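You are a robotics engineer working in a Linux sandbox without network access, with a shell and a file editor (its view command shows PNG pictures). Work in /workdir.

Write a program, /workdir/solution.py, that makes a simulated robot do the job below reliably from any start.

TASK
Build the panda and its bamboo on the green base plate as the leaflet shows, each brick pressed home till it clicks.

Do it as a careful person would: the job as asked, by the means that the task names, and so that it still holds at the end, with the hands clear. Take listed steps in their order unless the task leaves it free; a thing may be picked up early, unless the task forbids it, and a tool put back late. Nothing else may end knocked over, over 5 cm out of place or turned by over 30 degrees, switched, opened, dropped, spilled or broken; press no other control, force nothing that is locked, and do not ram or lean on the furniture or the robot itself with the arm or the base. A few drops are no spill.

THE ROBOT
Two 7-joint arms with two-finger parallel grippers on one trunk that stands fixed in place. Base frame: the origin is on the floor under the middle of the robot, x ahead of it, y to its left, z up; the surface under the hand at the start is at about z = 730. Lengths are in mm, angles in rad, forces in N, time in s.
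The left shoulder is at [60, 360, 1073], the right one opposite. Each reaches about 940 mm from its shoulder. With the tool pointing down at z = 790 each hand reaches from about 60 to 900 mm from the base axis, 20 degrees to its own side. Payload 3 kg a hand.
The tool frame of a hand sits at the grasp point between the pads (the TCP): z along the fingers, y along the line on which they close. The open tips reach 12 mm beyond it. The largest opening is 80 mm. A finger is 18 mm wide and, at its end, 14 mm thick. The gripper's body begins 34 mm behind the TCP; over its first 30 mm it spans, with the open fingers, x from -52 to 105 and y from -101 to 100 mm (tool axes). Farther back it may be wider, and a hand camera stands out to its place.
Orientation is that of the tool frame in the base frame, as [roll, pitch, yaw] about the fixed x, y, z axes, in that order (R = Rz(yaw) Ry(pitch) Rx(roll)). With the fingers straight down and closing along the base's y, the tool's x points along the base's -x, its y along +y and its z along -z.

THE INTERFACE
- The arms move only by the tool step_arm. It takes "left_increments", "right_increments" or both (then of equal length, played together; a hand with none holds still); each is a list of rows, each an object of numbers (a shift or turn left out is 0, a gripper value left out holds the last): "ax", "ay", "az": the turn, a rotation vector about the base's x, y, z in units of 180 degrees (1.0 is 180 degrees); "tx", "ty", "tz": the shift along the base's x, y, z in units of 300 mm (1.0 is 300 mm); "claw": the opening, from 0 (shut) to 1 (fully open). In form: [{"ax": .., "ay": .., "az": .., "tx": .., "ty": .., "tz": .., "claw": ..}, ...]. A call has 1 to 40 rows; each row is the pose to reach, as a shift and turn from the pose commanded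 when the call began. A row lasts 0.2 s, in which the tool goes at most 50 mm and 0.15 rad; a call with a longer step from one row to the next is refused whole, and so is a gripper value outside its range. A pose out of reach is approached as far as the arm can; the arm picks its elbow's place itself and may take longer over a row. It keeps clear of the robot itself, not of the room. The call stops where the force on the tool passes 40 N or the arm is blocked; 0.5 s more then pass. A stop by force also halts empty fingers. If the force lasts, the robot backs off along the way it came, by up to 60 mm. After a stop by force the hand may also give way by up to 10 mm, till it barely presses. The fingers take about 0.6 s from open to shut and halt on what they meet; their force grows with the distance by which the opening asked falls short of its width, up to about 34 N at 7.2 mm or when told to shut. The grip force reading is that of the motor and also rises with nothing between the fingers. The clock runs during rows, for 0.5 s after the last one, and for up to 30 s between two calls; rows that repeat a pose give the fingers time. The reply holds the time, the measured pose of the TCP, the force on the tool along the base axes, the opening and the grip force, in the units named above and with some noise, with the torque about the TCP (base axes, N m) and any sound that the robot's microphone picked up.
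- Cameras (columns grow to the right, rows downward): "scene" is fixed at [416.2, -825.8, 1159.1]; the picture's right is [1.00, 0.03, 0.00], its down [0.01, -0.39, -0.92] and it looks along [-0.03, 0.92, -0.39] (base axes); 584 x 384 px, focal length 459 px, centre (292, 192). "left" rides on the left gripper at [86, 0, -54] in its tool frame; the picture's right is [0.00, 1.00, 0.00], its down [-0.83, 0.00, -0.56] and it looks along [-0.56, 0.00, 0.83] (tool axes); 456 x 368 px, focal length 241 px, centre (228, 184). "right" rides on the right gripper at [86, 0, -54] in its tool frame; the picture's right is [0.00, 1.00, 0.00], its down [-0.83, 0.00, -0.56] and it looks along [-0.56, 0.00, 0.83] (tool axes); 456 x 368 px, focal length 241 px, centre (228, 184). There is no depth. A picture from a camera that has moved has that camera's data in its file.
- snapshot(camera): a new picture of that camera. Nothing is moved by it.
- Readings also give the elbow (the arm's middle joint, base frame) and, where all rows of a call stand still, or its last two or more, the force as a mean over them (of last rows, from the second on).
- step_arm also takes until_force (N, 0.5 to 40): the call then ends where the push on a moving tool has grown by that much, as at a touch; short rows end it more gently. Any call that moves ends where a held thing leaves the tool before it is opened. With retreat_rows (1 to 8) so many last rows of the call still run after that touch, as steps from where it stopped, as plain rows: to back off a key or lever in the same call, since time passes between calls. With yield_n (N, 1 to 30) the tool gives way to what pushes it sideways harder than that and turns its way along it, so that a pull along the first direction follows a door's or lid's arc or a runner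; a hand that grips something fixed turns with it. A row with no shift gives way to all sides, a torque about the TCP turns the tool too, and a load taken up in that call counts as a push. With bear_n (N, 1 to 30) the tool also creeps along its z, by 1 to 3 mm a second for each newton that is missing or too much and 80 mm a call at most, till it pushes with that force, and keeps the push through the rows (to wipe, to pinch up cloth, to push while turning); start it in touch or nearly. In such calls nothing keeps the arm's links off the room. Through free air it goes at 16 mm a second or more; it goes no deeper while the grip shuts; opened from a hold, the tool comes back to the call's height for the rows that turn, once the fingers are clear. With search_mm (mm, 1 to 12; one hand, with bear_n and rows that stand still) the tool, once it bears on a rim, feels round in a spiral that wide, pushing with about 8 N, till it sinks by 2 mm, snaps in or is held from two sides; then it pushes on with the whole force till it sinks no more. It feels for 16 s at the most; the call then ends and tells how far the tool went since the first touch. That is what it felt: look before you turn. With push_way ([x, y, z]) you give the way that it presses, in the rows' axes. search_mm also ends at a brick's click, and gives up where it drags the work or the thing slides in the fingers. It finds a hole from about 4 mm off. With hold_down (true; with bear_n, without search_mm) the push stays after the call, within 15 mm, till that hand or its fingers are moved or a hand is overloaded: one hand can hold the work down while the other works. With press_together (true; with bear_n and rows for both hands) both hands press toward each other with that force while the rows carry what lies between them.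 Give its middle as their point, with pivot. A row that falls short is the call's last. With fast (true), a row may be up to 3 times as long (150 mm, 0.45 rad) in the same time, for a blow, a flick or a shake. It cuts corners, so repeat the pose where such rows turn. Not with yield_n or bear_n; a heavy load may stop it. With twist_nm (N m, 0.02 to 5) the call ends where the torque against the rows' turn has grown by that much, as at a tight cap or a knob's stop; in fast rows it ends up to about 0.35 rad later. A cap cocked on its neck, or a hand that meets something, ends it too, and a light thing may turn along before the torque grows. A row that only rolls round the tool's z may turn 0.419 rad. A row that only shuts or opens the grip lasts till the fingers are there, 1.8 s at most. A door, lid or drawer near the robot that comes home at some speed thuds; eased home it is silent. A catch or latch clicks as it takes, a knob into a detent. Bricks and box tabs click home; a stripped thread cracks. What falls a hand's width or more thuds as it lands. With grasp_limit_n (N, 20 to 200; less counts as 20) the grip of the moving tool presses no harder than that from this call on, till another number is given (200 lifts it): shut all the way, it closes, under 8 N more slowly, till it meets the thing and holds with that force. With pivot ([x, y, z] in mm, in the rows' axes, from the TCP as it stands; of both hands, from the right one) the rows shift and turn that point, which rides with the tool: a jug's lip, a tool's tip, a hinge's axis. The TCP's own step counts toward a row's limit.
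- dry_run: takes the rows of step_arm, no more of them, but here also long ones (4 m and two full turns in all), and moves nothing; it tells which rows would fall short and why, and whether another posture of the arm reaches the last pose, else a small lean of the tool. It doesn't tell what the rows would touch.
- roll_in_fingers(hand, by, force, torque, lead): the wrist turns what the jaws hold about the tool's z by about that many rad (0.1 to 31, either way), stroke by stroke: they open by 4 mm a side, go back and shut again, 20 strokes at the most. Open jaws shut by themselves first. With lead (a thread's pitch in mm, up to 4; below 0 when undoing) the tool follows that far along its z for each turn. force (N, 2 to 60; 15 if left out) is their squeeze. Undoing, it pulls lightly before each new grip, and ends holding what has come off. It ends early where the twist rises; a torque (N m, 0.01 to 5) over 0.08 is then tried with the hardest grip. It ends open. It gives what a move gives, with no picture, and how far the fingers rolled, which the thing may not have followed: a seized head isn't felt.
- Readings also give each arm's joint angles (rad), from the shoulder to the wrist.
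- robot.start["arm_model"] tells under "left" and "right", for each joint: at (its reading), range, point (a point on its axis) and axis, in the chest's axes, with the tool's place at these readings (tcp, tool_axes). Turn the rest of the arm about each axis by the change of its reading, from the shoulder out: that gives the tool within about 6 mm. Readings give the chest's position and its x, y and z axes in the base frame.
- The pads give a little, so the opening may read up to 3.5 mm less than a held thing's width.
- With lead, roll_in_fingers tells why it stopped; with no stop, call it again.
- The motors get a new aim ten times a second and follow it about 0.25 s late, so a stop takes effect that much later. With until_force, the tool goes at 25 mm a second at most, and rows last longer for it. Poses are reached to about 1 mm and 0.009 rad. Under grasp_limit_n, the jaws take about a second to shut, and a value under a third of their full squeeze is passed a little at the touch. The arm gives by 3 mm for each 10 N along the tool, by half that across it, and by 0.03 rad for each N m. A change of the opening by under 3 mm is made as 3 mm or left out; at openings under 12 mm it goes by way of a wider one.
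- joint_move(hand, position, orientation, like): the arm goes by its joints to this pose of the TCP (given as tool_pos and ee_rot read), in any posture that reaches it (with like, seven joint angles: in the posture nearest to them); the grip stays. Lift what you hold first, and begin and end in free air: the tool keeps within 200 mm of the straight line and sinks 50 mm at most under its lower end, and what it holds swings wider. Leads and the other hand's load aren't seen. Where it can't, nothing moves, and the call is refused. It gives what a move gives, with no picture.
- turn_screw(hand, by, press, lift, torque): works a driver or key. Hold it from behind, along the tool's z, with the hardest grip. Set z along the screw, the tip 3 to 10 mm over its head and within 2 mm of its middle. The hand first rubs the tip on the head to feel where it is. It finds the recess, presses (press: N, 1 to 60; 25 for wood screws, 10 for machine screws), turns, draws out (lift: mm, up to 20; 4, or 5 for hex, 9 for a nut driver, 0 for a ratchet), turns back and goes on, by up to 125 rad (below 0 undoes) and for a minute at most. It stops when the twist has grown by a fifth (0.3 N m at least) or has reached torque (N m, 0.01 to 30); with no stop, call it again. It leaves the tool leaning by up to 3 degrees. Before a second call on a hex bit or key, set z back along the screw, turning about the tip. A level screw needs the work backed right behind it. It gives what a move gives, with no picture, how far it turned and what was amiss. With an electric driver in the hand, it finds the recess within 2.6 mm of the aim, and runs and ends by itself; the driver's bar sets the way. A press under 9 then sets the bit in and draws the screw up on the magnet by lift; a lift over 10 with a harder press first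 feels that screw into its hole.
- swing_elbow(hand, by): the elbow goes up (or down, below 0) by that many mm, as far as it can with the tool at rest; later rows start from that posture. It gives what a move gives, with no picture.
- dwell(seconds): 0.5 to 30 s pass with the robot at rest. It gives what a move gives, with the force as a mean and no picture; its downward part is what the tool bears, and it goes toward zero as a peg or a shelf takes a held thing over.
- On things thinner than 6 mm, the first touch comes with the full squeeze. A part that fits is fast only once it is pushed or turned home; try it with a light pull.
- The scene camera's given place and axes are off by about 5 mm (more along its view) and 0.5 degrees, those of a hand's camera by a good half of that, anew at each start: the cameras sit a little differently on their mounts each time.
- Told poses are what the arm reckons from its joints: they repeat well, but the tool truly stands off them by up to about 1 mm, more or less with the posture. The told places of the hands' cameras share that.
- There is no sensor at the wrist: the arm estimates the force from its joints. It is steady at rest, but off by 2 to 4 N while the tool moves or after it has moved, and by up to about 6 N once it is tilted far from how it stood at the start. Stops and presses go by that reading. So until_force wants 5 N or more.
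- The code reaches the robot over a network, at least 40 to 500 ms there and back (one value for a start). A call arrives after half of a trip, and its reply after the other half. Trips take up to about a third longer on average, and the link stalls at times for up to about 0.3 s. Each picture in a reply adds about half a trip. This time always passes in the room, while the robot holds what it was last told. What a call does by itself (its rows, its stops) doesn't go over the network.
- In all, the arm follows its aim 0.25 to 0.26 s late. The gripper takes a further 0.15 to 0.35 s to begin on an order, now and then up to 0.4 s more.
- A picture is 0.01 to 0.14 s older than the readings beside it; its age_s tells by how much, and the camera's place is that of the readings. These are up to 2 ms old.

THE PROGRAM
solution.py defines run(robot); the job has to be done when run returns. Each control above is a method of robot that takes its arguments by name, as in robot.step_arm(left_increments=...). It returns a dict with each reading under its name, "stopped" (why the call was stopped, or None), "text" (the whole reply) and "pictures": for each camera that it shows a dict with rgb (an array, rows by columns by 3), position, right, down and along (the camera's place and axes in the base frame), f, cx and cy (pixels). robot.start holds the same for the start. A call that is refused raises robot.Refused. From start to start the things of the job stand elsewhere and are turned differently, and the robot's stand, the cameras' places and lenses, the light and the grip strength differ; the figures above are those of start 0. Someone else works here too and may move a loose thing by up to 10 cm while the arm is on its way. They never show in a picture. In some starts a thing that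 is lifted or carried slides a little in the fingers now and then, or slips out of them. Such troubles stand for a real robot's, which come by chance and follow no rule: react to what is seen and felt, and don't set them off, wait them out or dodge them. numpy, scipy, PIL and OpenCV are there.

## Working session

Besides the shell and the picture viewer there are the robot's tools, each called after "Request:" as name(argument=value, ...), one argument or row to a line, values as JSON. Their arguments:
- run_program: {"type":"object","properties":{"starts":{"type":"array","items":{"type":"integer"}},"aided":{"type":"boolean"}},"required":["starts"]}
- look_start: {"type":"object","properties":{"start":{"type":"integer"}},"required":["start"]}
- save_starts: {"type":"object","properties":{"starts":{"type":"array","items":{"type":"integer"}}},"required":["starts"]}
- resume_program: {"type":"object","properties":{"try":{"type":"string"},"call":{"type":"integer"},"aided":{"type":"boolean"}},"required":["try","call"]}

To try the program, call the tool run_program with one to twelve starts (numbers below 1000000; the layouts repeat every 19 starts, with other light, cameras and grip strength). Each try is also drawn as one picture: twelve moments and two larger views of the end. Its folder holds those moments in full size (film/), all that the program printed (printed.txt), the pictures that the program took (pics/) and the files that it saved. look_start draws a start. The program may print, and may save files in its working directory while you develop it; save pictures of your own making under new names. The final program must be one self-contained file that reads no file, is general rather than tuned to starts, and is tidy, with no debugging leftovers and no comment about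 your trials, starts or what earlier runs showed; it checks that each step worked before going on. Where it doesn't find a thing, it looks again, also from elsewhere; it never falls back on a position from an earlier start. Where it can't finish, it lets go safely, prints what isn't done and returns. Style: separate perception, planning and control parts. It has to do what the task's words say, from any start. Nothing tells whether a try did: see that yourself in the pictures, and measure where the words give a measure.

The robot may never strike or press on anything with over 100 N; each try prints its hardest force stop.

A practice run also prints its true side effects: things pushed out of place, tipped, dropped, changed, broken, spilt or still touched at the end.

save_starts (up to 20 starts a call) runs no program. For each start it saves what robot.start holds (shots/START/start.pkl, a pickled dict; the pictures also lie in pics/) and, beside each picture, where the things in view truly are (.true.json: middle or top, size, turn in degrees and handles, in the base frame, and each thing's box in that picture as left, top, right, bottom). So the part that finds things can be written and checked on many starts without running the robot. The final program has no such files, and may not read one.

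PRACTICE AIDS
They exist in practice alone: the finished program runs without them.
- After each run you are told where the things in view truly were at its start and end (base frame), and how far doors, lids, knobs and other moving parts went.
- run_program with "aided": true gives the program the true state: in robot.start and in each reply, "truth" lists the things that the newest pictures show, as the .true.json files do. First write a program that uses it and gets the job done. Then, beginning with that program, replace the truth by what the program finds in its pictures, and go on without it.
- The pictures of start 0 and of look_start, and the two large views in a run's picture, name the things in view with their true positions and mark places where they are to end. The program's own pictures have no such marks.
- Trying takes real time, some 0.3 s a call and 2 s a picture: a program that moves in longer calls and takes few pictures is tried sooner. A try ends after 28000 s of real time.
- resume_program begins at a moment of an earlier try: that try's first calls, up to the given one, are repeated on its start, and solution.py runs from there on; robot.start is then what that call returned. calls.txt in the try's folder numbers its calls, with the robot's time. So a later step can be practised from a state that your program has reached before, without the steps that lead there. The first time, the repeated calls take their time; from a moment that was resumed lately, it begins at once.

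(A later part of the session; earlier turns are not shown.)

```bash
cd /workdir; cat src/o_builder.py
```

```text
# ======================================================================================
# Control: handling the bricks
# ======================================================================================

LOOK_HEIGHT = 45.0          # of the hand over its grip, for the close look
PAD_GIVE = 1.5              # by which the opening may read under the width of a brick that is held square
RELEASE_RISE = 25.0         # takes the fingers clear of a brick that they have let go
NEIGHBOUR_GAP = 2.5         # kept to the bricks beside a seat on the way down
NEIGHBOUR_PUSH = 0.5        # then they serve as a guide
HOME_HEIGHT = 1.3           # heights of a brick over its seat: what counts as home,
ENGAGED_HEIGHT = 2.0        # and up to which it surely has the studs in it
STUD_FORCE = 2.3            # that it takes to push one stud in
GRIP_HOLDS = 27.0           # under a harder push a brick slides in the fingers
LIGHTEST_PRESS, HARDEST_PRESS = 18.0, 30.0
UPRIGHT_WITHIN = 1.2        # how far the panda's top may seem to stand off its place
ROCK_ANGLE = 0.018
SEARCH_OFFSETS = ((0, 0), (-1, 0), (1, 0), (0, 1), (0, -1), (-2, 0), (2, 0))    # along the hand's x and y


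class Builder(Scout):
    def __init__(self, robot):
        super().__init__(robot)
        self.mislaid = None                 # the kind of a brick that is out of the stock, and where it was last
        self.upset = False                  # by a setback that is yet to be made good
        self.leaning = False                # the panda, when it was last looked at
        self.lean_allowed = UPRIGHT_WITHIN + 0.3    # before a brick is set on it; grows, lest a false reading halt the job
        self.tried = []                     # picks that have been begun and haven't ended with a brick in the fingers
        self.fruitless = 0                  # moves in a row that haven't got a brick free
        self.counted = self.debt = 0        # seated bricks and clicks owed, when the list of sounds was begun

    # ---- Taking a brick and putting it down --------------------------------------------

    def first_in_reach(self, moves, most):
        moves = (move for move in moves if not any(is_near(move.pick, pick) for pick in self.tried[:-1]))
        for move in islice(unlike(moves, same_move), most):
            if self.can_reach(move.arm, *(goal for goal in (move.pick, move.place) if goal is not None)):
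                return move
        return None

    def any_move_with(self, bricks):
        """A move that takes one of these bricks, wherever to."""
        for daring, brick in product((False, True), bricks):
            for arms, most in ((self.arms, 6), (self.arms[:1], 30), (self.arms[1:], 30)):
                move = self.first_in_reach(loose_moves(self.scene, brick, arms, daring), most)
                if move:
                    return move
        return None

    def choose_move(self, seat):
        """The next move towards filling the seat: right or clear away a brick, take one straight to the seat, or shift one."""
        scene, arms = self.scene, self.arms
        scene.sort_out()
        for brick in scene.loose:
            move = brick.tumbled and (self.first_in_reach(rolling_moves(scene, brick, arms), 6) or self.any_move_with([brick]))
            if move:
                return move
        move = self.any_move_with(soon_shut_in(scene, arms))
        if move:
            return move
        bricks = sorted((brick for brick in scene.loose if brick.kind == seat.kind and not brick.spare and not brick.tumbled),
                        key=lambda brick: np.linalg.norm(brick.pose[:2, 3] - scene.plate[:2, 3]))
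        for brick in bricks:
            move = self.first_in_reach(direct_moves(scene, seat, brick, arms), 6)
            if move:
                return move
        move = bricks and self.any_move_with(in_the_way(scene, seat) + bricks)
        if move:
            return move
        shut_in = next((brick for brick in bricks + scene.loose if brick.kind == seat.kind and not brick.spare), None)
        scene.loose = [brick for brick in scene.loose if brick is not shut_in]
        self.mislaid, self.tried = (seat.kind, middle_of(seat.kind, shut_in.pose if shut_in else scene.plate)), []
        return None

    def approach(self, move, seat):
        """Brings the hand over the brick for a close look. Gives the move as that corrects it, or None if it needs a new plan."""
        scene, arm, old = self.scene, move.arm, move.brick
        self.tried.append(move.pick)
        self.go(arm, raised(move.pick, LOOK_HEIGHT), move.opening)
        if old.tumbled:
            return move
        view = arm.look()
        sighting = identify_loose(view, colour_maps(view, arm.tint), scene.table, old)
        scene.loose.remove(old)
        if sighting is None:
            self.mislaid = old.kind, old.pose[:3, 3]
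            return None
        brick = LooseBrick([sighting])
        scene.loose.append(brick)
        if brick.kind != old.kind:
            return None
        if move.place is None:
            daring = not Room(scene, brick).admits(move.pick, move.width, move.opening)
            moves = loose_moves(scene, brick, [arm], daring)
        else:
            moves = direct_moves(scene, seat, brick, [arm])
        for new in islice(moves, 60):
            change = difference(new.pick, move.pick)
            if np.linalg.norm(change[:3]) < 14 and np.linalg.norm(change[3:]) < 0.3:
                return new
        return None

    def pick(self, move):
        arm, brick = move.arm, move.brick
        self.scene.loose.remove(brick)
        self.mislaid = brick.kind, brick.pose[:3, 3]
        touched = arm.feel_along([raised(move.pick, 26), move.pick], 5, 7, move.opening)
        if touched and arm.tool[2, 3] > move.pick[2, 3] + 2:
            raise Setback("a finger met something on its way down")
        arm.set_fingers(0)
        for _ in range(3):                  # a thin plate that is caught cocked sinks into the pads, and may cling to them
            if is_thin(brick.kind) and PAD_GIVE < move.width - arm.opening < 4.5:
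                arm.set_fingers(move.opening)
                arm.set_fingers(0)
        if not move.width - 4.5 - 3 * brick.tumbled < arm.opening < move.opening - 2 * PICK_GAP + 2:
            raise Setback("the fingers missed the brick")
        arm.kind, arm.held = brick.kind, inverse(arm.tool) @ brick.pose
        if arm.opening < move.width + 1:    # else it is caught askew, by its corners
            arm.held = squared_in_fingers(arm.kind, arm.held)
        self.tried = []

    def check_held(self, arm):
        """Looks at the brick in the fingers. Gives the view."""
        if arm.opening < PITCH - 4:
            arm.kind = arm.held = None
            raise Setback("the brick slipped out of the fingers")
        view = arm.look()
        arm.held = inverse(arm.tool) @ locate_held(view, arm.kind, arm.held).pose
        if is_thin(arm.kind):
            arm.held = squared_in_fingers(arm.kind, arm.held)
        return view

    def put_down(self, arm, up):
        """Lays the held brick on a free part of the mat, with this direction of it up."""
        scene, kind = self.scene, arm.kind
        over_spot, exact = laying(kind, arm.held, round(arm.opening), up)
        tools = islice(unlike(put_downs(scene, arm, over_spot, self.arms), same_posture), 30)
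        tool = next((tool for tool in tools if self.can_reach(arm, tool)), None)
        if tool is None:
            raise Setback("there is no room to put the brick down")
        self.go(arm, raised(tool, 20))
        arm.feel_along([raised(tool, -5 if exact else -1)], 3, 5)
        laid = arm.tool @ arm.held
        self.mislaid = kind, laid[:3, 3]
        self.release(arm)
        if exact and up[2] > 0.9:
            scene.loose.append(LooseBrick([Sighting(kind, flat_pose(*laid[:2, 3], scene.level, yaw_of(laid)), SURE)]))
            scene.loose[-1].shifted = True
            self.mislaid = None

    def move_build(self, place):
        """Frees a brick that is lodged at this place, by moving the build. The fingers take that as deep as they get."""
        ways = islice(build_paths(self.scene, place, self.arms), 12)
        arm, path = next(((arm, path) for arm, path in ways if self.can_reach(arm, *path[::2])), (None, None))
        if arm is None:
            return
        self.fruitless, pick, opening = 0, path[0], 2 * (PITCH + PICK_GAP)
        self.go(arm, raised(pick, LOOK_HEIGHT), opening)
        short = arm.tool[2, 3] - pick[2, 3] + 2 if arm.feel_along([pick], 5, 7) else 0
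        arm.play([raised(pick, short)])
        arm.set_fingers(0)
        if short < BRICK_HEIGHT + 4 and abs(arm.opening - 2 * PITCH) < 4:
            for tool in path[1:]:
                arm.feel_along([tool @ pose(-short * UP)], 5, 7 if tool is path[-1] else 15)
            self.scene.set_plate(arm.tool @ inverse(pick) @ self.scene.plate)
        arm.set_fingers(opening)
        arm.rise(LOOK_HEIGHT)

    def release(self, arm):
        arm.kind = arm.held = None
        arm.set_fingers(min(arm.opening + 2 * RELEASE_GAP + 1, FULL_OPENING))
        arm.rise(RELEASE_RISE)

    # ---- Seating a brick ---------------------------------------------------------------

    def clicks_owed(self):
        """How many seated bricks haven't clicked, or have come loose again with a pop. Below 0 once the held one clicks."""
        return self.debt + len(self.scene.seats) - self.counted + self.sounds.count("pop") - self.sounds.count("click")

    def clicked_last(self):
        return self.sounds[-1:] == ["click"]

    def settle(self):
        """Begins a new list of sounds. Joints that popped one by one may have shut with a single click."""
        self.debt = int(np.clip(self.clicks_owed(), 0, self.debt + (not self.clicked_last())))
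        self.counted = len(self.scene.seats)
        self.sounds.clear()

    def sight_seat(self, arm, seat, hover):
        """Brings the held brick to this offset from its seat and looks at both. Gives the seat's pose; None if out of reach."""
        scene = self.scene
        for _ in range(4):
            ways = seat_ways(scene, seat, arm)
            tools = [pose(hover) @ scene.plate @ local @ inverse(arm.held) for local in ways]
            index = next((i for i, tool in enumerate(tools) if is_near(tool, arm.tool)
                          or self.can_reach(arm, pose(-hover) @ tool)), None)
            if index is None:
                return None
            if not is_near(tools[index], arm.tool):
                self.go(arm, tools[index])
            view = self.check_held(arm)
            fit = locate_build(view, scene.seats, scene.plate, arm.hidden_with_load(view))
            if fit is None:
                self.find_build(arm)
                continue
            scene.set_plate(fit.pose)
            if seat in PANDA_BODY:
                lean = panda_lean(view, scene.seats, fit.pose, arm.hidden_with_load(view))
                self.leaning = np.linalg.norm(lean) > self.lean_allowed
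            if any(local is ways[index] for local in seat_ways(scene, seat, arm)):
                return fit.pose @ ways[index]
        return None

    def lower_onto(self, arm, home, away):
        """Brings the held brick down to just over the studs, and steers out the arm's own error.

        Tells whether the way down was free.
        """
        aside, tool = (pose(away * gap) @ home @ inverse(arm.held) for gap in (NEIGHBOUR_GAP, -NEIGHBOUR_PUSH))
        if arm.feel_along([raised(aside, arm.tool[2, 3] - tool[2, 3] - 4), raised(aside, 12), raised(tool, 9)], 5, 7):
            return False
        for height in (8, 7, 6):
            steps = arm.trim_steps(raised(tool, height))
            if not np.delete(steps, 2).any():
                break
            arm.play([nudged(arm.aim, steps)])
        return True

    def press_held(self, arm, seat, home):
        """Presses the held brick straight towards its home pose, and ends resting lightly on it.

        If a large brick doesn't sink, rocking eases it onto the studs.
        """
        needed, give = STUD_FORCE * studs_under(seat), arm.give(home) + slant_of(self.scene, seat, home)
        touch, force = raised(arm.aim, 2 - arm.height_over(home)), np.clip(needed + 10, 16, GRIP_HOLDS)
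        arm.feel_along([touch, pose((force + 10) * give) @ touch], 1.6, force)
        for corner in ((1, 1), (-1, -1), (1, -1), (-1, 1)):
            height = arm.height_over(home)
            if self.clicks_owed() < 0 or height < HOME_HEIGHT or needed < GRIP_HOLDS / 2:
                break
            rocked = home @ pose(rotation=turn(ROCK_ANGLE * np.array([*corner, 0]))) @ inverse(home)
            arm.feel_along([pose((force - 3) * give) @ raised(rocked @ touch, height - 2)], 2.5, 35)
        if arm.load(give) > 4:
            arm.play([pose((2 - arm.load(give)) * give) @ arm.aim] * 2)

    def takes_build_along(self, arm):
        """Lifts the held brick a little and looks if the build comes with it. If so, sets it back."""
        scene, before = self.scene, arm.tool
        arm.play([raised(arm.aim, 8 + before[2, 3] - arm.aim[2, 3])] * 2)
        view = arm.look()
        carried = arm.tool @ inverse(before) @ scene.plate
        if not hangs(view, scene.seats, scene.plate, carried, (arm.tool @ arm.held)[:3, 3], arm.hidden_with_load(view)):
            return False
        arm.feel_along([raised(arm.aim, -11)], 2, 8)
        return True

    def is_engaged(self, arm, home):
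        """Whether the pressed brick has the studs in it."""
        if self.clicks_owed() < 0:
            return True
        self.check_held(arm)
        return -3 < arm.height_over(home) < ENGAGED_HEIGHT or self.takes_build_along(arm)

    def pressing_spots(self, arm, seat):
        """Poses in which this hand's fingertips can press on a seated brick; none if it is covered or out of reach."""
        return next((tools for tools in islice(pressing_ways(self.scene, seat, arm), 4)
                     if same_posture(tools[0], arm.tool) or self.can_reach(arm, *tools)), ())

    def press_with_fingertips(self, arm, seat, extra):
        """Presses on a seated brick spot by spot, till it is down and no click is owed. Gives its height over the seat."""
        force, height = min(max(STUD_FORCE * studs_under(seat) + 8, LIGHTEST_PRESS) + extra, HARDEST_PRESS), None
        for tool in self.pressing_spots(arm, seat):
            self.go(arm, raised(tool, 10), 0)
            height = arm.knead(tool, arm.give(tool) + slant_of(self.scene, seat, tool), force)
            if self.clicks_owed() <= 0 and height < HOME_HEIGHT:
                break
        return height

    def leave_seated(self, arm):
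        """Lets go of a brick on the build. Should it cling to the fingers, they meet it as they shut, and set it back."""
        for _ in range(3):
            self.release(arm)
            arm.set_fingers(0)
            if arm.opening < PITCH / 2:
                return
            arm.feel_along([raised(arm.aim, -RELEASE_RISE - 2)], 3, 5)
        raise Setback("the brick clings to the fingers")

    def press_home(self, arm, seat, home):
        """Lets go of a brick that is on its studs. Unless it has clicked and is down, the fingertips press it home."""
        scene, height = self.scene, arm.height_over(home)
        scene.seats += (seat,)
        self.mislaid = None
        self.leave_seated(arm)
        for extra in (0, 6):
            if height > HOME_HEIGHT or (self.clicks_owed() > 0 and not (extra and self.clicked_last())):
                felt = self.press_with_fingertips(arm, seat, extra)
                height = height if felt is None else felt
        if height > ENGAGED_HEIGHT + 1.4 or (self.clicks_owed() > 0 and not -3 < height < ENGAGED_HEIGHT + 0.6):
            scene.seats, self.mislaid = scene.seats[:-1], (seat.kind, home[:3, 3])
            raise Setback("the brick didn't go onto its studs")

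    def press_upright(self, lean):
        """Presses on the raised side of the leaning panda, and takes its top back towards its place."""
        scene, shift = self.scene, -lean * min(1, 5 / np.linalg.norm(lean))
        body = [seat for seat in scene.seats if seat in PANDA_BODY]
        body.sort(key=lambda seat: (scene.plate @ seat_pose(seat))[:3, 3] @ unit(lean) - 8 * seat.layer)
        for seat, arm in product(body, sorted(self.arms, key=lambda arm: arm.parked)):
            for tool in self.pressing_spots(arm, seat)[:1]:
                self.go(arm, pose(lean) @ raised(tool, 12), 0)
                arm.knead(pose(lean) @ tool, arm.give(tool) + unit(shift) / 30, LIGHTEST_PRESS + 2, shift)
                return

    def straighten(self):
        """Looks whether the panda leans, and presses it upright for as long as that helps."""
        before = np.inf
        for _ in range(6):
            lean = self.sight_lean()
            self.leaning = np.linalg.norm(lean) > UPRIGHT_WITHIN
            if not self.leaning or np.linalg.norm(lean) > before - 0.3:
                return
            self.press_upright(lean)
            before = np.linalg.norm(lean)

    def mend(self, extra):
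        """Sets the panda upright, then presses on the bricks that lie open, the latest first, till no click is owed."""
        if PANDA_BODY[1] in self.scene.seats:
            self.straighten()
        for seat in reversed(self.scene.seats):
            for arm in sorted(self.arms, key=lambda arm: arm.parked):
                if self.clicks_owed() <= 0 or self.press_with_fingertips(arm, seat, extra) is not None:
                    break
        self.settle()

    def seat_held(self, arm, seat):
        """Tells whether the held brick went onto its seat. If not, it is still held."""
        away, rise = neighbour_side(self.scene, seat)
        hover = away * NEIGHBOUR_GAP + (0, 0, max(22, rise + 8))
        self.settle()
        for offset in SEARCH_OFFSETS:
            home = self.sight_seat(arm, seat, hover)
            if home is None or self.leaning:
                break
            if self.lower_onto(arm, pose(flat_pose(0, 0, 0, yaw_of(arm.tool))[:3, :2] @ (offset - arm.bias)) @ home, away):
                self.press_held(arm, seat, home)
                if self.is_engaged(arm, home):
                    arm.bias = np.clip(arm.bias - np.multiply(offset, 0.45), -0.9, 0.9)
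                    self.press_home(arm, seat, home)
                    return True
            arm.rise(hover[2] - arm.height_over(home) + arm.tool[2, 3] - arm.aim[2, 3])
        return False

    # ---- The job -----------------------------------------------------------------------

    def advance(self, seat):
        """One move towards filling the seat."""
        self.fruitless += 1
        if self.leaning:
            self.straighten()
            self.leaning, self.lean_allowed = False, self.lean_allowed + 0.5
        if self.mislaid:
            (kind, near), self.mislaid = self.mislaid, None
            if self.fruitless > 3:
                self.move_build(near)
            self.hunt(kind, near)
        move = self.choose_move(seat)
        move = move and self.approach(move, seat)
        if not move:
            return
        arm, brick, home = move.arm, move.brick, self.scene.plate @ seat_pose(seat)
        is_in_place = (brick.kind == seat.kind and tilt_of(brick.pose) < 0.2
                       and np.linalg.norm((brick.pose - home)[:3, 3] / (PITCH + 6, PITCH + 6, 6)) < 1)
        self.pick(move)
        if is_perched(self.scene, brick) and not is_in_place and self.takes_build_along(arm):
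            self.release(arm)
            raise Setback("the build came along with the brick")
        self.fruitless = 0
        if is_in_place and self.is_engaged(arm, home):
            self.press_home(arm, seat, home)
        elif move.place is None or not self.seat_held(arm, seat):
            self.put_down(arm, move.up)

    def recover(self):
        """After a setback, gets the working hand empty and into free air."""
        for arm in self.arms:
            if arm.kind:
                arm.rise(30)
                if arm.was_stopped:
                    self.find_build(arm)
                self.put_down(arm, upper_face(arm.tool @ arm.held))
            elif not arm.parked:
                if self.mislaid:
                    self.mislaid = self.mislaid[0], arm.tool[:3, 3]
                self.release(arm)
                if arm.was_stopped:
                    self.find_build(arm)
            arm.was_stopped = False
        self.upset = False

    def attempt(self, action, *arguments):
        """Does a part of the job. A setback in it is made good before the next."""
        try:
            if self.upset:
                self.recover()
            action(*arguments)
        except self.setbacks as setback:
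            print(f"Setback: {setback}.")
            self.upset = True

    def fill(self, seat):
        for _ in range(25):
            self.attempt(self.advance, seat)
            if seat in self.scene.seats:
                return
        raise Setback(f"the {seat.kind.name} of step {seat.step} couldn't be fitted")

    def build(self):
        self.explore()
        for seat in LEAFLET:
            self.fill(seat)
            if self.clicks_owed() > 0 or seat is LEAFLET[-1]:
                self.attempt(self.mend, 0)
        for _ in range(2):
            if self.clicks_owed() > 0 or self.upset:
                self.attempt(self.mend, 6)

    def withdraw(self):
        """Lays down what a hand still holds, and takes both hands away from the work."""
        for arm in sorted(self.arms, key=lambda arm: arm.parked):
            if arm.kind:
                with suppress(*self.setbacks):
                    self.recover()
            if arm.kind:
                with suppress(*self.setbacks):
                    arm.feel_along([raised(arm.aim, -min(190, arm.height_over(self.scene.plate) + 10))], 5, 5)
                    self.release(arm)
            with suppress(*self.setbacks):
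                self.park(arm)


def run(robot):
    builder = Builder(robot)
    try:
        builder.build()
    except Exception as trouble:
        print(f"Giving up: {trouble}.")
    builder.withdraw()
    for seat in LEAFLET[len(builder.scene.seats):]:
        print(f"Not done: the {seat.kind.name} of step {seat.step}.")
    if builder.clicks_owed() > 0:
        print(f"Not done: the click of {builder.clicks_owed()} of the bricks that are in place.")
    if builder.leaning:
        print("Not done: the panda leans.")
```

```bash
cd /workdir; cat src/a_model.py; cat debug.py; cat x_wedge.py
```

```text
"""Builds the brick panda and its bamboo on the green base plate, as the leaflet shows.

Parts: the bricks and the leaflet's steps; perception (colour maps, edge models fitted to the hand
cameras' pictures); planning (grips, clearances, reach); control (arm moves, picking, pressing).
Lengths are in mm, angles in rad, forces in N; poses are 4 x 4 matrices in the base frame.
"""
import re
from collections import Counter, namedtuple
from contextlib import suppress
from copy import copy
from functools import cached_property, lru_cache
from heapq import heappop, heappush
from itertools import islice, product

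import cv2
import numpy as np
from scipy.optimize import least_squares, linear_sum_assignment
from scipy.spatial.transform import Rotation

# ======================================================================================
# The bricks and the leaflet
# ======================================================================================

PITCH = 16.0
BRICK_HEIGHT = 19.2
PLATE_HEIGHT = 6.4
PLAY = 0.1                  # a brick's side stands this far inside its grid cell
STUD_RADIUS = 4.7
BORE_RADIUS = 2.8
STUD_HEIGHT = 4.2

# A kind's own frame: origin in the middle of its underside, x along its length, z up.
Kind = namedtuple("Kind", "name colour length width height")
BASE_PLATE = Kind("green base plate", "green", 10, 6, PLATE_HEIGHT)
WHITE_PLATE = Kind("white 2x2 plate", "white", 2, 2, PLATE_HEIGHT)
WHITE_1X2 = Kind("white 1x2 brick", "white", 2, 1, BRICK_HEIGHT)
WHITE_2X2 = Kind("white 2x2 brick", "white", 2, 2, BRICK_HEIGHT)
WHITE_2X4 = Kind("white 2x4 brick", "white", 4, 2, BRICK_HEIGHT)
WHITE_2X6 = Kind("white 2x6 brick", "white", 6, 2, BRICK_HEIGHT)
BLACK_1X2 = Kind("black 1x2 brick", "black", 2, 1, BRICK_HEIGHT)
BLACK_2X2 = Kind("black 2x2 brick", "black", 2, 2, BRICK_HEIGHT)
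BLACK_2X4 = Kind("black 2x4 brick", "black", 4, 2, BRICK_HEIGHT)
BLACK_2X6 = Kind("black 2x6 brick", "black", 6, 2, BRICK_HEIGHT)
GREEN_2X2 = Kind("green 2x2 brick", "green", 2, 2, BRICK_HEIGHT)
ORANGE_2X2 = Kind("orange 2x2 brick", "orange", 2, 2, BRICK_HEIGHT)

# A box with studs, square to the axes of the body that it belongs to.
Block = namedtuple("Block", "colour x y z columns rows height")


# A brick's place in the leaflet: its first stud from the plate's left and from its front, its layer,
# and whether its length runs from front to back.
Seat = namedtuple("Seat", "step kind column row layer crosswise", defaults=[False])
LEAFLET = (
    Seat(2, WHITE_2X2, 2, 3, 0),
    Seat(3, BLACK_2X4, 0, 1, 0, True), Seat(3, BLACK_2X4, 4, 1, 0, True),
    Seat(4, WHITE_2X4, 1, 3, 1), Seat(4, WHITE_PLATE, 0, 1, 1), Seat(4, WHITE_PLATE, 4, 1, 1),
    Seat(5, BLACK_2X6, 0, 3, 2),
    Seat(6, WHITE_2X6, 0, 3, 3),
    Seat(7, WHITE_2X2, 2, 3, 4), Seat(7, BLACK_1X2, 1, 3, 4, True), Seat(7, BLACK_1X2, 4, 3, 4, True),
    Seat(8, WHITE_1X2, 0, 3, 4, True), Seat(8, WHITE_1X2, 5, 3, 4, True),
    Seat(9, WHITE_2X6, 0, 3, 5),
    Seat(10, BLACK_2X2, 0, 3, 6), Seat(10, BLACK_2X2, 4, 3, 6),
    Seat(11, GREEN_2X2, 8, 1, 0), Seat(11, ORANGE_2X2, 8, 1, 1), Seat(11, GREEN_2X2, 8, 1, 2),
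)
PANDA_BODY = tuple(seat for seat in LEAFLET if seat.row == 3 and seat.layer > 0)     # the narrow stack over the legs
BRICK_KINDS = sorted({seat.kind for seat in LEAFLET})


def own_block(kind):
    return Block(kind.colour, 0.0, 0.0, 0.0, kind.length, kind.width, kind.height)


def seat_block(seat):
    """The seated brick in the base plate's frame."""
    kind = seat.kind
    columns, rows = (kind.width, kind.length) if seat.crosswise else (kind.length, kind.width)
    return Block(kind.colour, (seat.column + (columns - BASE_PLATE.length) / 2) * PITCH,
                 (seat.row + (rows - BASE_PLATE.width) / 2) * PITCH, PLATE_HEIGHT + seat.layer * BRICK_HEIGHT,
                 columns, rows, kind.height)


def seat_pose(seat):
    block = seat_block(seat)
    return flat_pose(block.x, block.y, block.z, np.pi / 2 * seat.crosswise)


def build_blocks(seats):
    return (own_block(BASE_PLATE), *map(seat_block, seats))


def half_size(kind):
    return np.array([kind.length, kind.width]) * PITCH / 2


def full_size(kind):
    """Length, width and height with the studs."""
    return np.r_[2 * half_size(kind), kind.height + STUD_HEIGHT]


def is_thin(kind):
    return kind.height == PLATE_HEIGHT


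def symmetry(kind):
    return np.pi / 2 if kind.length == kind.width else np.pi


# ======================================================================================
# Geometry
# ======================================================================================

UP = np.array([0.0, 0.0, 1.0])


def turn(vector):
    return Rotation.from_rotvec(vector).as_matrix()


def turn_vector(matrix):
    return Rotation.from_matrix(matrix[:3, :3]).as_rotvec()


def pose(position=(0, 0, 0), rotation=None):
    matrix = np.eye(4)
    matrix[:3, 3] = position
    if rotation is not None:
        matrix[:3, :3] = rotation
    return matrix


def flat_pose(x, y, z, yaw):
    return pose((x, y, z), turn((0, 0, yaw)))


def inverse(matrix):
    return pose(-matrix[:3, :3].T @ matrix[:3, 3], matrix[:3, :3].T)


def apply(matrix, points):
    return np.asarray(points, float) @ matrix[:3, :3].T + matrix[:3, 3]


def nudged(matrix, step):
    """The pose shifted by step[:3] and turned about its origin by step[3:], in the outer frame's axes."""
    return pose(matrix[:3, 3] + step[:3], turn(step[3:]) @ matrix[:3, :3])


def raised(matrix, height):
    return pose((0, 0, height)) @ matrix


def difference(matrix, reference):
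    """The step that nudges reference into matrix."""
    return np.r_[matrix[:3, 3] - reference[:3, 3], turn_vector(matrix[:3, :3] @ reference[:3, :3].T)]


def is_near(matrix, reference):
    step = difference(matrix, reference)
    return np.linalg.norm(step[:3]) < 6 and np.linalg.norm(step[3:]) < 0.1


def yaw_of(matrix):
    return np.arctan2(matrix[1, 0], matrix[0, 0])


def tilt_of(matrix):
    return np.arccos(np.clip(matrix[2, 2], -1, 1))


def wrapped(angle, period=2 * np.pi):
    return (angle + period / 2) % period - period / 2


def unit(vector):
    return vector / np.linalg.norm(vector)


def swing_between(start, end):
    """The shortest turn, as a vector, that takes one direction into the other."""
    axis = np.cross(start, end)
    return axis * np.arctan2(np.linalg.norm(axis), np.dot(start, end)) / max(np.linalg.norm(axis), 1e-9)


def box_corners(low, high):
    return np.array(list(product(*zip(low, high))), float)


def box_surface(low, high, spacing):
    axes = [np.linspace(a, b, int(np.ceil((b - a) / spacing)) + 1) for a, b in zip(low, high)]
    grid = np.stack(np.meshgrid(*axes), -1).reshape(-1, 3)
    return grid[((grid == low) | (grid == high)).any(1)]


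@lru_cache(maxsize=None)
def brick_surface(kind):
    """Points all over a brick, in its own frame."""
    half = half_size(kind)
    studs = half - PITCH / 2 + STUD_RADIUS
    return np.r_[box_surface((*-half, 0), (*half, kind.height), 8),
                 box_surface((*-studs, kind.height), (*studs, kind.height + STUD_HEIGHT), 8)]




# ---------------- development logging (not part of the final program) ----------------
import pickle, sys, time, zlib
np.set_printoptions(precision=1, suppress=True, linewidth=200)
_K = np.array([1, 1, 1, 1e3, 1e3, 1e3])
_S = dict(t=0, views=[], b=None, calls=0, ctx=None)
_LOG = open('log.txt', 'w')
def log(*a):
    print('%6.1f' % _S['t'], *a, file=_LOG); _LOG.flush()
def _wrap(owner, name, after):
    f = owner[name] if isinstance(owner, dict) else getattr(owner, name)
    def g(*a, **k):
        r = f(*a, **k); after(r, *a, **k); return r
    owner.__setitem__(name, g) if isinstance(owner, dict) else setattr(owner, name, g)
def _read(arm, reply):
    _S['t'] = reply['time']
    if _S.get('t0') == 0: _S['t0'] = _S['t']
    if _S['t'] > _S.get('t0', 1e9) + _S.get('patience', 420): raise SystemExit('seat takes too long')
    if reply.get('heard'): log('   HEARD', reply['heard'])
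    if reply.get('heard') and 'pop' in reply['heard']: log('   text', [l for l in reply['text'].split('\n') if 'pop' in l or 'click' in l])
    if reply.get('stopped') and 'as much as was asked' not in reply['stopped']: log('   STOP', reply['stopped'][:200])
_read0 = Arm.read
Arm.read = lambda a, r: (_read(a, r), _read0(a, r))[1]
def _look(v, arm):
    sc = _S['b'].scene
    v.n = len(_S['views']); _S['views'].append(v.n)
    with open('views.pkl', 'ab') as f:
        pickle.dump(dict(n=v.n, png=cv2.imencode('.png', v.rgb)[1], f=v.focal, cx=v.centre[0] + .5, cy=v.centre[1] + .5, tool=v.tool, mount=arm.mount, opening=arm.opening, side=arm.side,
            by=sys._getframe(2).f_code.co_name, kind=arm.kind and arm.kind.name, held=arm.held, plate=sc.plate, seats=len(sc.seats), level=sc.level, tint=arm.tint, t=_S['t']), f)
_wrap(Arm, 'look', _look)
_wrap(Arm, 'reaches', lambda r, arm, *g: r or log('   unreachable', arm.side, [(x[:3, 3], round(np.degrees(unwound(arm, x)[6] - easy_yaw(arm, x[:3, 3]))), round(180 - np.degrees(tilt_of(x))), round(float(strain(arm, x)), 1)) for x in g], _S.get('text', '')[27:150]))
def _feel(r, arm, targets, step, force, opening=None):
    target = targets[-1]
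    log('   feel', force, 'touch' if r else 'free', 'left', (arm.tool - target)[:3, 3], 'F', arm.force, 'w', arm.opening, *_rel(arm))
def _rel(arm):
    if arm.kind and _S['ctx'] is not None:
        d = inverse(_S['fit'] @ seat_pose(_S['ctx'])) @ arm.tool @ arm.held
        if np.abs(d[:3, 3]).max() < 50:
            R = _S['fit'] @ seat_pose(_S['ctx']); R = flat_pose(0, 0, 0, yaw_of(arm.tool))[:3, :3].T @ R[:3, :3]
            return 'rel', R @ d[:3, 3], np.r_[(R @ d[:3, 2])[:2], wrapped(yaw_of(d), np.pi / 2)] * 1e3
    return ()
_wrap(Arm, 'feel_along', _feel)
_wrap(Arm, 'set_fingers', lambda r, arm, o: log('   fingers', o, arm.opening))
_wrap(Arm, 'follow', lambda r, arm, path, opening=None: r or log('   SHORT', arm.side, difference(arm.tool, path[-1]) * _K, arm.tool[:3, 3]))
G = globals()
_wrap(G, 'identify_loose', lambda s, v, m, t, b: log(' #%d identify' % v.n, b.kind.name, '->', *([s.kind.name if s.kind != b.kind else '', s.pose[:3, 3], difference(s.pose, b.pose) * _K] if s else ['NONE'])))
_wrap(G, 'locate_held', lambda f, v, k, h: log(' #%d held' % v.n, '%.2f' % f.support, difference(inverse(v.tool) @ f.pose, h) * _K))
def _build(f, v, seats, plate, *a, **k):
    if f: _S['fit'] = f.pose
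    log(' #%d build' % v.n, f and '%.2f' % f.support, f and difference(f.pose, plate) * _K)
_locate_build0 = locate_build
_wrap(G, 'locate_build', _build)
_wrap(G, 'solve_mount', lambda r, shots, m, l: log('mount', [round(f.support, 2) for _, f in shots], difference(inverse(m) @ r[0], np.eye(4)) * _K, r[1][:3, 3], np.degrees(yaw_of(r[1])), 'discord %.1f' % r[2]))
_wrap(Scene, 'upright_bricks', lambda r, sc, looks: log('stock', len(r), 'of', 19 - len(sc.seats), *['%s(%d %d %d q%.1f%s)' % (b.kind.name[0].upper() + b.kind.name[-9:-6] + 'p' * (b.kind.height < 9), *b.pose[:3, 3], b.quality, ' t%d' % np.degrees(tilt_of(b.pose)) if is_aslant(b.pose) else '') for b in r]))
_wrap(Builder, 'choose_move', lambda r, b, seat: r and log(' move', r.arm.side, r.brick.kind.name, 'direct' if r.place is not None else 'RELOCATE', r.pick[:3, 3], 'w', r.width, 'lean', round(180 - np.degrees(tilt_of(r.pick))), 'up', r.up))
_wrap(Builder, 'explore', lambda r, b: pickle.dump(b.scene.table.__dict__ | {'places': None, '_widened': {}}, open('table.pkl', 'wb')))
_fit_brick = Builder.fill
def _state(b):
    sc = b.scene
    return dict(calls=_S['calls'], arms=[{k: getattr(a, k) for k in ('side', 'sign', 'shoulder', 'aim', 'mount', 'tint', 'parked')} for a in b.arms],
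        tools=[a.tool for a in b.arms], openings=[a.opening for a in b.arms], level=sc.level, plate=sc.plate, seats=len(sc.seats),
        loose=[[(s.kind.name, s.pose, s.quality) for s in x.sightings.values()] for x in sc.loose])
def _fb(self, seat):
    pickle.dump(_state(self), open('state%d.pkl' % LEAFLET.index(seat), 'wb')); _S['setbacks'] = 0
    _S['t0'] = _S['t']; _S['ctx'] = seat; _S['fit'] = self.scene.plate; log('== seat', LEAFLET.index(seat), seat.kind.name, 'cpu %.0f' % time.process_time(), time.strftime('%H:%M:%S'), 'call', _S['calls']); _fit_brick(self, seat)
Builder.fill = _fb
_init = Setback.__init__
def _sb(self, m):
    log('SETBACK', m); _init(self, m); _S['setbacks'] = _S.get('setbacks', 0) + 1
    if _S['setbacks'] > _S.get('limit', 6): raise SystemExit('too many setbacks')
Setback.__init__ = _sb
_binit = Builder.__init__
class _Counted:
    def __init__(self, robot): self._r = robot
    def __getattr__(self, name):
        f = getattr(self._r, name)
        if name in ('start', 'Refused'): return f
        def g(*a, **k):
            _S['calls'] += 1; r = f(*a, **k); _S['text'] = r['text']
            if name != 'step_arm' and r.get('heard'): log('   HEARD in', name, r['heard'])
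            return r
        return g
def _bi(self, robot): _S['b'] = self; _binit(self, _Counted(robot))
Builder.__init__ = _bi
def _played(r, arm, poses, opening=None, **k):
    if sys._getframe(2).f_code.co_name in ('press_held', 'lower_onto') or 'bear_n' in k or (sys._getframe(2).f_code.co_name == 'knead' and len(poses) == 6): log('   ', sys._getframe(2).f_code.co_name.replace('knead', 'bear' if 'bear_n' in k else 'ramp'), arm.force, *_rel(arm))
_wrap(Arm, 'play', _played)
_wrap(G, 'search_build', lambda f, v, s, p, h=None: log(' #%d SEARCH' % v.n, f and difference(f.pose, p) * _K))
_wrap(Builder, 'pick', lambda r, b, m: _S.__setitem__('picked', m.arm.held))
_wrap(Scene, 'stray_places', lambda r, sc, looks, kind, near, reach: log(' strays', kind.name, [v.n for v, _ in looks], 'near', near, reach, *r[:5]))
_wrap(G, 'locate_stray', lambda r, looks, kind, place, tilt, could: log('  stray fit', kind.name, place, r and ('%.2f' % r.quality, middle_of(kind, r.pose), 'z', r.pose[:3, 2] * 10)))
_wrap(Scout, 'examine', lambda r, b, kind, place, on_build=False: log(' EXAMINE', r, on_build))
_wrap(G, 'hangs', lambda r, v, *a: log(' #%d HANGS' % v.n, r))
_wrap(Builder, 'press_with_fingertips', lambda r, b, arm, seat, extra: r is None or log('   tipheight %.1f' % r, LEAFLET.index(seat), extra, 'owed', b.clicks_owed()))
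_wrap(Arm, 'knead', lambda r, arm, touch, give, force, shift=(): log('   knead', force, 'h %.1f' % r, (arm.tool - arm.aim)[:3, 3], 'lean', round(180 - np.degrees(tilt_of(touch))), *shift))
_wrap(G, 'panda_lean', lambda r, v, s, p, h=None: (h is None or np.linalg.norm(r) > .7) and log(' #%d LEAN' % v.n, (r @ p[:3, :3])[:2]))
_wrap(G, 'soon_shut_in', lambda r, sc, arms: r and log('   SHUTIN', [(b.kind.name, b.pose[:2, 3]) for b in r]))
_wrap(G, 'laying', lambda r, kind, held, width, up: log('   laying', up, r[1], 'lean', round(180 - np.degrees(tilt_of(r[0]))), (r[0] @ held)[:3, 2] * 10))
_build0 = Builder.build
def _build1(b):
    try: _build0(b)
    except Exception:
        import traceback; log('CRASH', traceback.format_exc()); print(traceback.format_exc()[-600:]); raise
    log('== seat 19 end 2x2 x')
Builder.build = _build1

_mb0 = Builder.move_build
def _mb1(b, place):
    before = b.scene.plate; log(' BUILDMOVE begins', apply(inverse(before), place)); _mb0(b, place); log(' BUILDMOVE', (b.scene.plate - before)[:3, 3], 'fruitless', b.fruitless)
Builder.move_build = _mb1

# experiment: bricks dropped beside the panda
import random
_rng = random.Random()
_lower0 = Builder.lower_onto
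def _lower1(b, arm, home, away):
    n = len(b.scene.seats)
    if 7 <= n <= 15 and _rng.random() < 0.35 and _S.get('drops', 0) < 2 and _S.get('last') != n:
        _S['drops'] = _S.get('drops', 0) + 1; _S['last'] = n
        r = np.linalg.norm(half_size(arm.kind)) if arm.kind.length < 3 else 20
        side = _rng.choice('GGGF' if arm.kind.length < 3 else 'BFF')
        u, v = dict(G=(-32 + _rng.uniform(-5, 5), -r - 3), L=(-80 - r, _rng.uniform(0, 32)), R=(16 + r, _rng.uniform(0, 32)), B=(_rng.uniform(-70, 0), 36 + r), F=(_rng.uniform(-70, 0), -r))[side]
        shift = (apply(b.scene.plate, (u, v, 0)) - (arm.tool @ arm.held)[:3, 3]) * (1, 1, 0)
        arm.follow(arm.line_to(raised(arm.aim, 20), raised(pose(shift) @ arm.aim, 20)))
        tool = arm.aim
        while b.room().admits(raised(tool, -8), round(arm.opening), round(arm.opening) + 6) and (tool @ arm.held)[2, 3] > b.scene.level + 50: tool = raised(tool, -4)
        arm.follow(arm.line_to(tool))
        w = arm.opening; arm.play([arm.aim] * 3, w + 5); arm.play([arm.aim], 0); arm.kind = arm.held = None
        raise Setback('INJECTED drop beside the panda ' + side)
    return _lower0(b, arm, home, away)
Builder.lower_onto = _lower1
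_S['patience'] = 1100; _S['limit'] = 10
```

```bash
cd /workdir; cat st; cat lg; ls runs | tail -30; ./lg 044_start210 | grep -n "== seat\|SETBACK\|BUILDMOVE" 
```

```text
#!/usr/bin/env python3
# st RUN: one line for each seat
import sys,glob,re
for d in sorted(glob.glob(f'/workdir/runs/{sys.argv[1]}*')):
    print(d.split('/')[-1]); out=None; t0=0
    for l in open(d+'/log.txt'):
        l=re.sub(r'\s+',' ',l).replace('[ ','[').replace('. ',' ').replace('.]',']').replace(' ]',']')
        w=l.split()
        if '== seat' in l:
            if out and (len(sys.argv)>2 or not re.fullmatch(r'.{5,8}( [LR]-reloc down)? [LR]( slid\([^)]*\))?( p\([^)]*\)( r\S+)* HANGF)?( CLICK)? p\([^)]*\)( r\S+)*( HANGT p\([^)]*\))?( CLICK)?( r\S+)?( k\S+)?',out)): print(out,'%ds'%(float(w[0])-t0))
            t0=float(w[0]); out=f'{w[3]:>2} {w[4][0].upper()}{w[5]}{"p"*(w[6]=="plate")}'
        elif out is None: continue
        elif w[1]=='move': out+=' '+w[2][0].upper()+('' if 'direct' in l else '-reloc')
        elif w[1]=='feel':
            m=re.search(r'rel \[(\S+) (\S+) (\S+)\]',l)
            if w[2]=='35': out+=' r'+m[3] if m else ' r?'
            elif not m and float(w[2])>26: out+=' tip'
            elif m and w[2] not in('7','5'): out+=' p(%s %s %s)'%m.groups()
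            elif m and w[3]=='touch' and w[2]=='7': out+=' met'+m[3]
            elif w[2]=='5' and 'w 0.0' not in l and 'w 0 ' not in l: out+=' down'
        elif w[1]=='HEARD': out+=' '+' '.join(w[2:]).upper()
        elif 'TRUE-held' in l:
            m=re.search(r'held (\S+) \[(\S+) (\S+) (\S+)',l); out+=' T%s(%s %s %s)'%m.groups()
        elif len(w)>2 and w[2]=='held':
            m=re.search(r'held (\S+) \[(\S+) (\S+) (\S+) (\S+) (\S+)',l)
            if abs(float(m[2]))>.5 or abs(float(m[4]))>1.3 or abs(float(m[6]))>9: out+=' slid(%s %s %s)'%(m[2],m[4],m[6])
        elif 'SETBACK' in l: out+=' !'+' '.join(w[2:])[4:28]
        elif 'EXAMINE' in l: out+=' EX'+w[2][0]
        elif 'HANGS' in l: out+=' HANG'+w[3][0]
        elif 'tipheight' in l: out+='[%s]%s'%(w[3],w[2])
        elif w[1]=='knead': out+=' k'
        elif 'LEAN' in l: out+=' LEAN'+l.split('LEAN ')[1].strip()
        elif 'SHUTIN' in l: out+=' SHUTIN'
        elif 'NONE' in l: out+=' NONE'
        elif 'SEARCH' in l: out+=' SEARCH'
    print(out)
#!/bin/bash
# lg RUN_startN [from-seat] [to-seat] [width]: compact log
awk -v s="${2:--1}" -v e="${3:-99}" '/== seat/{if($4>=s)on=1; if($4>e)exit} s<0||on' /workdir/runs/$1/log.txt | grep -v "fingers\|HEARD click" | sed 's/  */ /g; s/\[ /[/g; s/\. / /g; s/\.\]/]/g; s/ brick//; s/ F \[[^]]*\] w [0-9.]*//; /feel/s/ left \[[^]]*\]//' | cut -c1-${4:-170}
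042_start186
042_start187
042_start188
042_start189
042_start190
042_start191
043_start192
043_start193
043_start194
043_start195
043_start196
043_start197
043_start198
043_start199
043_start200
043_start201
043_start202
043_start203
044_start204
044_start205
044_start206
044_start207
044_start208
044_start209
044_start210
044_start211
044_start212
044_start213
044_start214
044_start215
6: 91.4 == seat 0 white 2x2 cpu 45 01:02:39 call 47
14: 146.6 == seat 1 black 2x4 cpu 48 01:03:41 call 61
31: 185.5 == seat 2 black 2x4 cpu 50 01:05:07 call 83
42: 212.5 == seat 3 white 2x4 cpu 52 01:05:56 call 99
51: 237.5 == seat 4 white 2x2 plate cpu 54 01:06:39 call 113
65: 272.5 == seat 5 white 2x2 plate cpu 56 01:07:35 call 132
86: 331.5 == seat 6 black 2x6 cpu 61 01:09:18 call 163
102: 369.1 == seat 7 white 2x6 cpu 63 01:10:30 call 184
121: 410.5 == seat 8 white 2x2 cpu 66 01:11:52 call 208
133: 472.0 SETBACK INJECTED drop beside the panda F
174: 695.2 == seat 9 black 1x2 cpu 120 01:20:54 call 341
182: 725.3 == seat 10 black 1x2 cpu 122 01:21:39 call 355
192: 755.1 == seat 11 white 1x2 cpu 123 01:22:32 call 370
224: 859.1 == seat 12 white 1x2 cpu 146 01:25:48 call 420
232: 883.1 == seat 13 white 2x6 cpu 147 01:26:29 call 433
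238: 909.1 SETBACK INJECTED drop beside the panda F
251: 985.5 SETBACK the build came along with the
266:1048.8 SETBACK a finger met something on its way down
274:1103.4 SETBACK a finger met something on its way down
275:1105.7 BUILDMOVE begins [-82.9 -62.2 39.7]
280:1125.2 BUILDMOVE [-4.3 -41.3 0 ] fruitless 0
315:1238.3 == seat 14 black 2x2 cpu 257 01:39:39 call 582
330:1289.4 == seat 15 black 2x2 cpu 262 01:41:14 call 606
340:1319.4 == seat 16 green 2x2 cpu 263 01:42:04 call 622
345:1333.0 SETBACK the left hand was stopped on its way
386:1414.1 SETBACK the left hand was stopped on its way
410:1469.6 == seat 17 orange 2x2 cpu 276 01:47:20 call 699
455:1553.9 SETBACK the didn't go onto its studs
504:1673.2 SETBACK the didn't go onto its studs
553:1794.5 SETBACK the didn't go onto its studs
600:1912.6 SETBACK the didn't go onto its studs
679:2114.2 == seat 18 green 2x2 cpu 471 02:09:20 call 971
705:2166.4 == seat 19 end 2x2 x
```

```bash
cd /workdir; cat src/n_scout.py
```

```text
# ======================================================================================
# Control: moving about and looking
# ======================================================================================

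SURVEY_HEIGHT = 1030.0
SURVEY_LEAN = np.radians(20)
# Twists and leans of the hand for looking at a point. The last ones serve close to the shoulder.
VIEWPOINTS = ((0.3, 0.4), (-1.2, 0.1), (1.8, 0.1), (1.0, 0.0), (-0.5, 0.0), (2.5, 0.2), (-2.0, 0.2),
              (-2.3, -0.3), (1.5, 0.4), (-0.2, 0.55), (0.8, 0.7))


class Scout:
    """Moves one hand at a time over the table, and keeps the scene up to date."""

    def __init__(self, robot):
        self.robot, self.scene = robot, Scene()
        self.setbacks = (Setback, robot.Refused, np.linalg.LinAlgError)
        self.sounds = []
        self.arms = [Arm(robot, side, self.sounds) for side in ("right", "left")]

    def room(self):
        return Room(self.scene) if self.scene.table else None

    def go(self, arm, goal, opening=None):
        """Goes to a pose; by feel where it comes so low that a thing beside the mat could be in the way."""
        self.make_way_for(arm)
        room = self.room()
        short = room.intrusion(goal, 0, arm.opening if opening is None else opening) if room else 0
        if not arm.follow(arm.route_to(raised(goal, short), room, CLOSE_CLEARANCE), opening):
            raise Setback(f"the {arm.side} hand fell short of its aim")
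        if short and arm.feel_along([goal], 4, 6):
            raise Setback("the hand met something on its way down")

    def look_from(self, arm, tool):
        """The view from this pose, or from as near to it as the arm gets."""
        self.make_way_for(arm)
        arm.follow(arm.route_to(tool, self.room(), WIDE_CLEARANCE), None if arm.kind else FULL_OPENING)
        return arm.look()

    def park(self, arm):
        for x, y in ((380, 500), (520, 480)):
            aside = pose((x, arm.sign * y, SURVEY_HEIGHT), hand_rotation(0))
            arm.parked = arm.parked or arm.follow(arm.route_to(aside, self.room(), WIDE_CLEARANCE))
        if not arm.parked:
            raise Setback(f"the {arm.side} hand didn't get out of the way")

    def make_way_for(self, arm):
        for other in self.arms:
            if other is not arm:
                self.park(other)

    def can_reach(self, arm, *goals):
        self.make_way_for(arm)
        return arm.reaches(*goals)

    def can_look_from(self, arm, tool):
        return strain(arm, tool) < np.inf and self.room().admits(raised(tool, -25), 0, FULL_OPENING) and self.can_reach(arm, tool)

    # ---- Getting to know the scene -----------------------------------------------------

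    def survey(self, arm, shift=0.0):
        """Views of this arm's half of the table, with their colour maps."""
        views = [self.look_from(arm, pose((x + shift, arm.sign * (y + shift), SURVEY_HEIGHT), hand_rotation(0, SURVEY_LEAN)))
                 for x, y in ((390, 400), (660, 400), (660, 130), (390, 130))]
        arm.tint = arm.tint or mat_tint(views)
        return [(view, colour_maps(view, arm.tint)) for view in views]

    def explore(self):
        """Surveys the table and calibrates both cameras; begins anew if the base plate isn't seen or doesn't stay put."""
        scene, uncalibrated = self.scene, list(self.arms)
        for shift in (0, -30, 40, 0):
            looks = {arm: self.survey(arm, shift) for arm in self.arms}
            surveyed = {arm: arm.height_error for arm in self.arms}
            every = [look for own in looks.values() for look in own]
            if scene.find_plate(every):
                scene.table = TableMap(every, scene.level)
                while uncalibrated and self.calibrate(uncalibrated[-1], uncalibrated == self.arms):
                    uncalibrated.pop()
                if not uncalibrated:
                    break
        else:
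            raise Setback("the base plate couldn't be made out")
        for arm in self.arms:
            for view, _ in looks[arm]:
                view.camera = raised(view.tool, surveyed[arm] - arm.height_error) @ arm.mount
        scene.table = TableMap(every, scene.level)
        scene.loose = scene.upright_bricks(every)
        scene.table = TableMap(every, scene.level)
        scene.plate = best_front(scene, self.arms)

    def calibrate(self, arm, is_first):
        """Finds how the camera sits on the hand, from views of the base plate and a touch of its studs. Tells if it did."""
        scene, shots, level = self.scene, [], None
        easy = easy_yaw(arm, scene.plate[:3, 3]) + arm.sign * 0.4
        for twist, lean, aside in ((-1.1, 0, 45), (0, 0.3, -45), (1.1, 0, 0), (0.4, -0.2, 45), (-0.5, 0, -45), (0, 0, 0),
                                   (1.7, 0.1, 0), (-1.7, 0.1, 0)):
            yaw = easy + arm.sign * twist
            tool = arm.camera_over(scene.plate[:3, 3] + turn((0, 0, yaw))[:, 1] * aside, 185, yaw, lean)
            if len(shots) < 3 and self.can_look_from(arm, tool):
                view = self.look_from(arm, tool)
                fit = locate_plate(view, colour_maps(view, arm.tint), scene.plate)
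                if fit is None:
                    continue
                shots.append((view, fit))
                scene.set_plate(fit.pose)
                if len(shots) == 2:
                    level = self.feel_level(arm)
        if level is None or abs(level - scene.level) > 6:
            return False
        mount, plate, discord = solve_mount(shots, arm.mount, level)
        if discord > 16:
            return False
        arm.mount = mount
        if is_first:
            scene.level = level
        arm.correct_height(level - scene.level)
        scene.set_plate(plate)
        return True

    def feel_level(self, arm):
        """The mat's level, from a touch of the base plate's studs; None if they weren't felt."""
        studs = PLATE_HEIGHT + STUD_HEIGHT + TIP_REACH
        for yaw in unwound(arm, arm.tool)[6] + np.array([0, -0.8, 0.8, -1.6, 1.6]):
            touch = pose(self.scene.plate[:3, 3] + (0, 0, studs), hand_rotation(yaw))
            if self.room().headroom(apply(touch, HAND_BODY), 4) > 4 and self.can_reach(arm, touch):
                self.go(arm, raised(touch, 20), 30)
                level = None
                if arm.feel_along([raised(touch, -8)], 2, 5):
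                    arm.play([raised(arm.aim, -3)] * 2)
                    level = arm.tool[2, 3] - studs
                arm.rise(40)
                return level
        return None

    # ---- Finding things again ----------------------------------------------------------

    def look_at(self, point, distances, count):
        """Views of a point from several sides, with their colour maps, by the hand that is the nearer."""
        looks = []
        for arm in sorted(self.arms, key=lambda arm: np.linalg.norm(arm.shoulder[:2] - point[:2]) + 150 * arm.parked):
            for twist, lean in VIEWPOINTS:
                if len(looks) == count:
                    return looks
                tools = (arm.camera_over(point, distance, easy_yaw(arm, point) + arm.sign * twist, lean) for distance in distances)
                tool = next((tool for tool in tools if self.can_look_from(arm, tool)), None)
                if tool is not None:
                    view = self.look_from(arm, tool)
                    looks.append((view, colour_maps(view, arm.tint)))
        return looks

    def find_build(self, arm):
        """Looks for the base plate anew, from higher up."""
        scene = self.scene
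        for yaw, distance in product(unwound(arm, arm.tool)[6] + np.array([0, 1.2, -1.2]), (330, 420)):
            tool = arm.camera_over(scene.plate[:3, 3], distance, yaw, SURVEY_LEAN * (arm.kind is None))
            if self.can_look_from(arm, tool):
                view = self.look_from(arm, tool)
                fit = search_build(view, scene.seats, scene.plate, arm.hidden_with_load(view))
                if fit:
                    scene.set_plate(fit.pose)
                    return
        raise Setback("the base plate isn't to be found")

    def take_in(self, looks):
        """Brings the base plate's pose and the stock up to date with these views."""
        scene = self.scene
        for view, _ in looks:
            if view.shows(view.project(apply(scene.plate, loose_model(BASE_PLATE).corners()))).all():
                fit = locate_build(view, scene.seats, scene.plate) or search_build(view, scene.seats, scene.plate)
                if fit:
                    scene.set_plate(fit.pose)
                    break
        scene.forget_gone(looks)

    def sight_lean(self):
        """How far the panda's top stands off its place, from a look at it."""
        scene = self.scene
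        top = apply(scene.plate @ seat_pose(PANDA_BODY[0]), (0, 0, 80))
        for _ in range(2):
            for view, _ in self.look_at(top, (190, 240), 1):
                fit = locate_build(view, scene.seats, scene.plate)
                if fit:
                    scene.set_plate(fit.pose)
                    return panda_lean(view, scene.seats, fit.pose)
            self.find_build(min(self.arms, key=lambda arm: arm.parked))
        raise Setback("the panda couldn't be made out")

    def examine(self, kind, place, on_build=False):
        """Looks closely for a missing brick of this colour at a place, and adds it to the stock. Tells if it is of the kind.

        On the build, its colour may not show it; there it is looked for all over, about upright.
        """
        scene = self.scene
        looks = self.look_at(place, (230, 290) if on_build else (165, 210, 270), 3)
        if len(looks) < 2:
            return False
        kinds = {kind} | {other for other in scene.needed() - scene.stock() if other.colour == kind.colour}
        seeds = [(seed, np.pi) for seed in scene.stray_places(looks, kind, place, 80)[:2]]
        seeds += [(seed, np.pi / 8) for index, seed in enumerate(scene.perches(kind))
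                  if on_build or (index == 0 and np.linalg.norm((seed - place)[:2]) < 80)]
        found = []
        for (seed, most_tilt), other in product(seeds, kinds):
            clearest = sorted(looks, key=lambda look: -colour_at(*look, other.colour, seed))
            found.append(locate_stray(clearest, other, seed, most_tilt, self.room().could_lie))
        best = max(filter(None, found), key=lambda sighting: sighting.quality, default=None)
        if best is None or best.quality < 0.6:
            return False
        brick = LooseBrick([best._replace(quality=SURE)], tumbled=tilt_of(best.pose) > 0.08 or best.pose[2, 3] > scene.level + 2.5)
        scene.table.clear(brick.corners())
        scene.loose.append(brick)
        return brick.kind == kind

    def hunt(self, kind, near):
        """Looks for a brick that isn't in the stock: round a place, on the build, then all over the table."""
        scene = self.scene
        scene.sort_out()
        scene.loose = [brick for brick in scene.loose if not brick.spare]
        near = np.r_[near[:2], scene.level]
        looks = self.look_at(near, (330, 400), 2)
        self.take_in(looks)
        if any(self.examine(kind, place) for place in scene.stray_places(looks, kind, near, 230)[:3]):
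            return
        if np.linalg.norm(near - scene.plate[:3, 3]) < 200 and self.examine(kind, raised(scene.plate, 30)[:3, 3], on_build=True):
            return
        looks = [look for arm in self.arms for look in self.survey(arm)]
        self.take_in(looks)
        scene.check_stock(looks)
        if not any(self.examine(kind, place) for place in scene.stray_places(looks, kind, near, 1200)[:5]):
            raise Setback(f"a {kind.name} isn't to be found")
```

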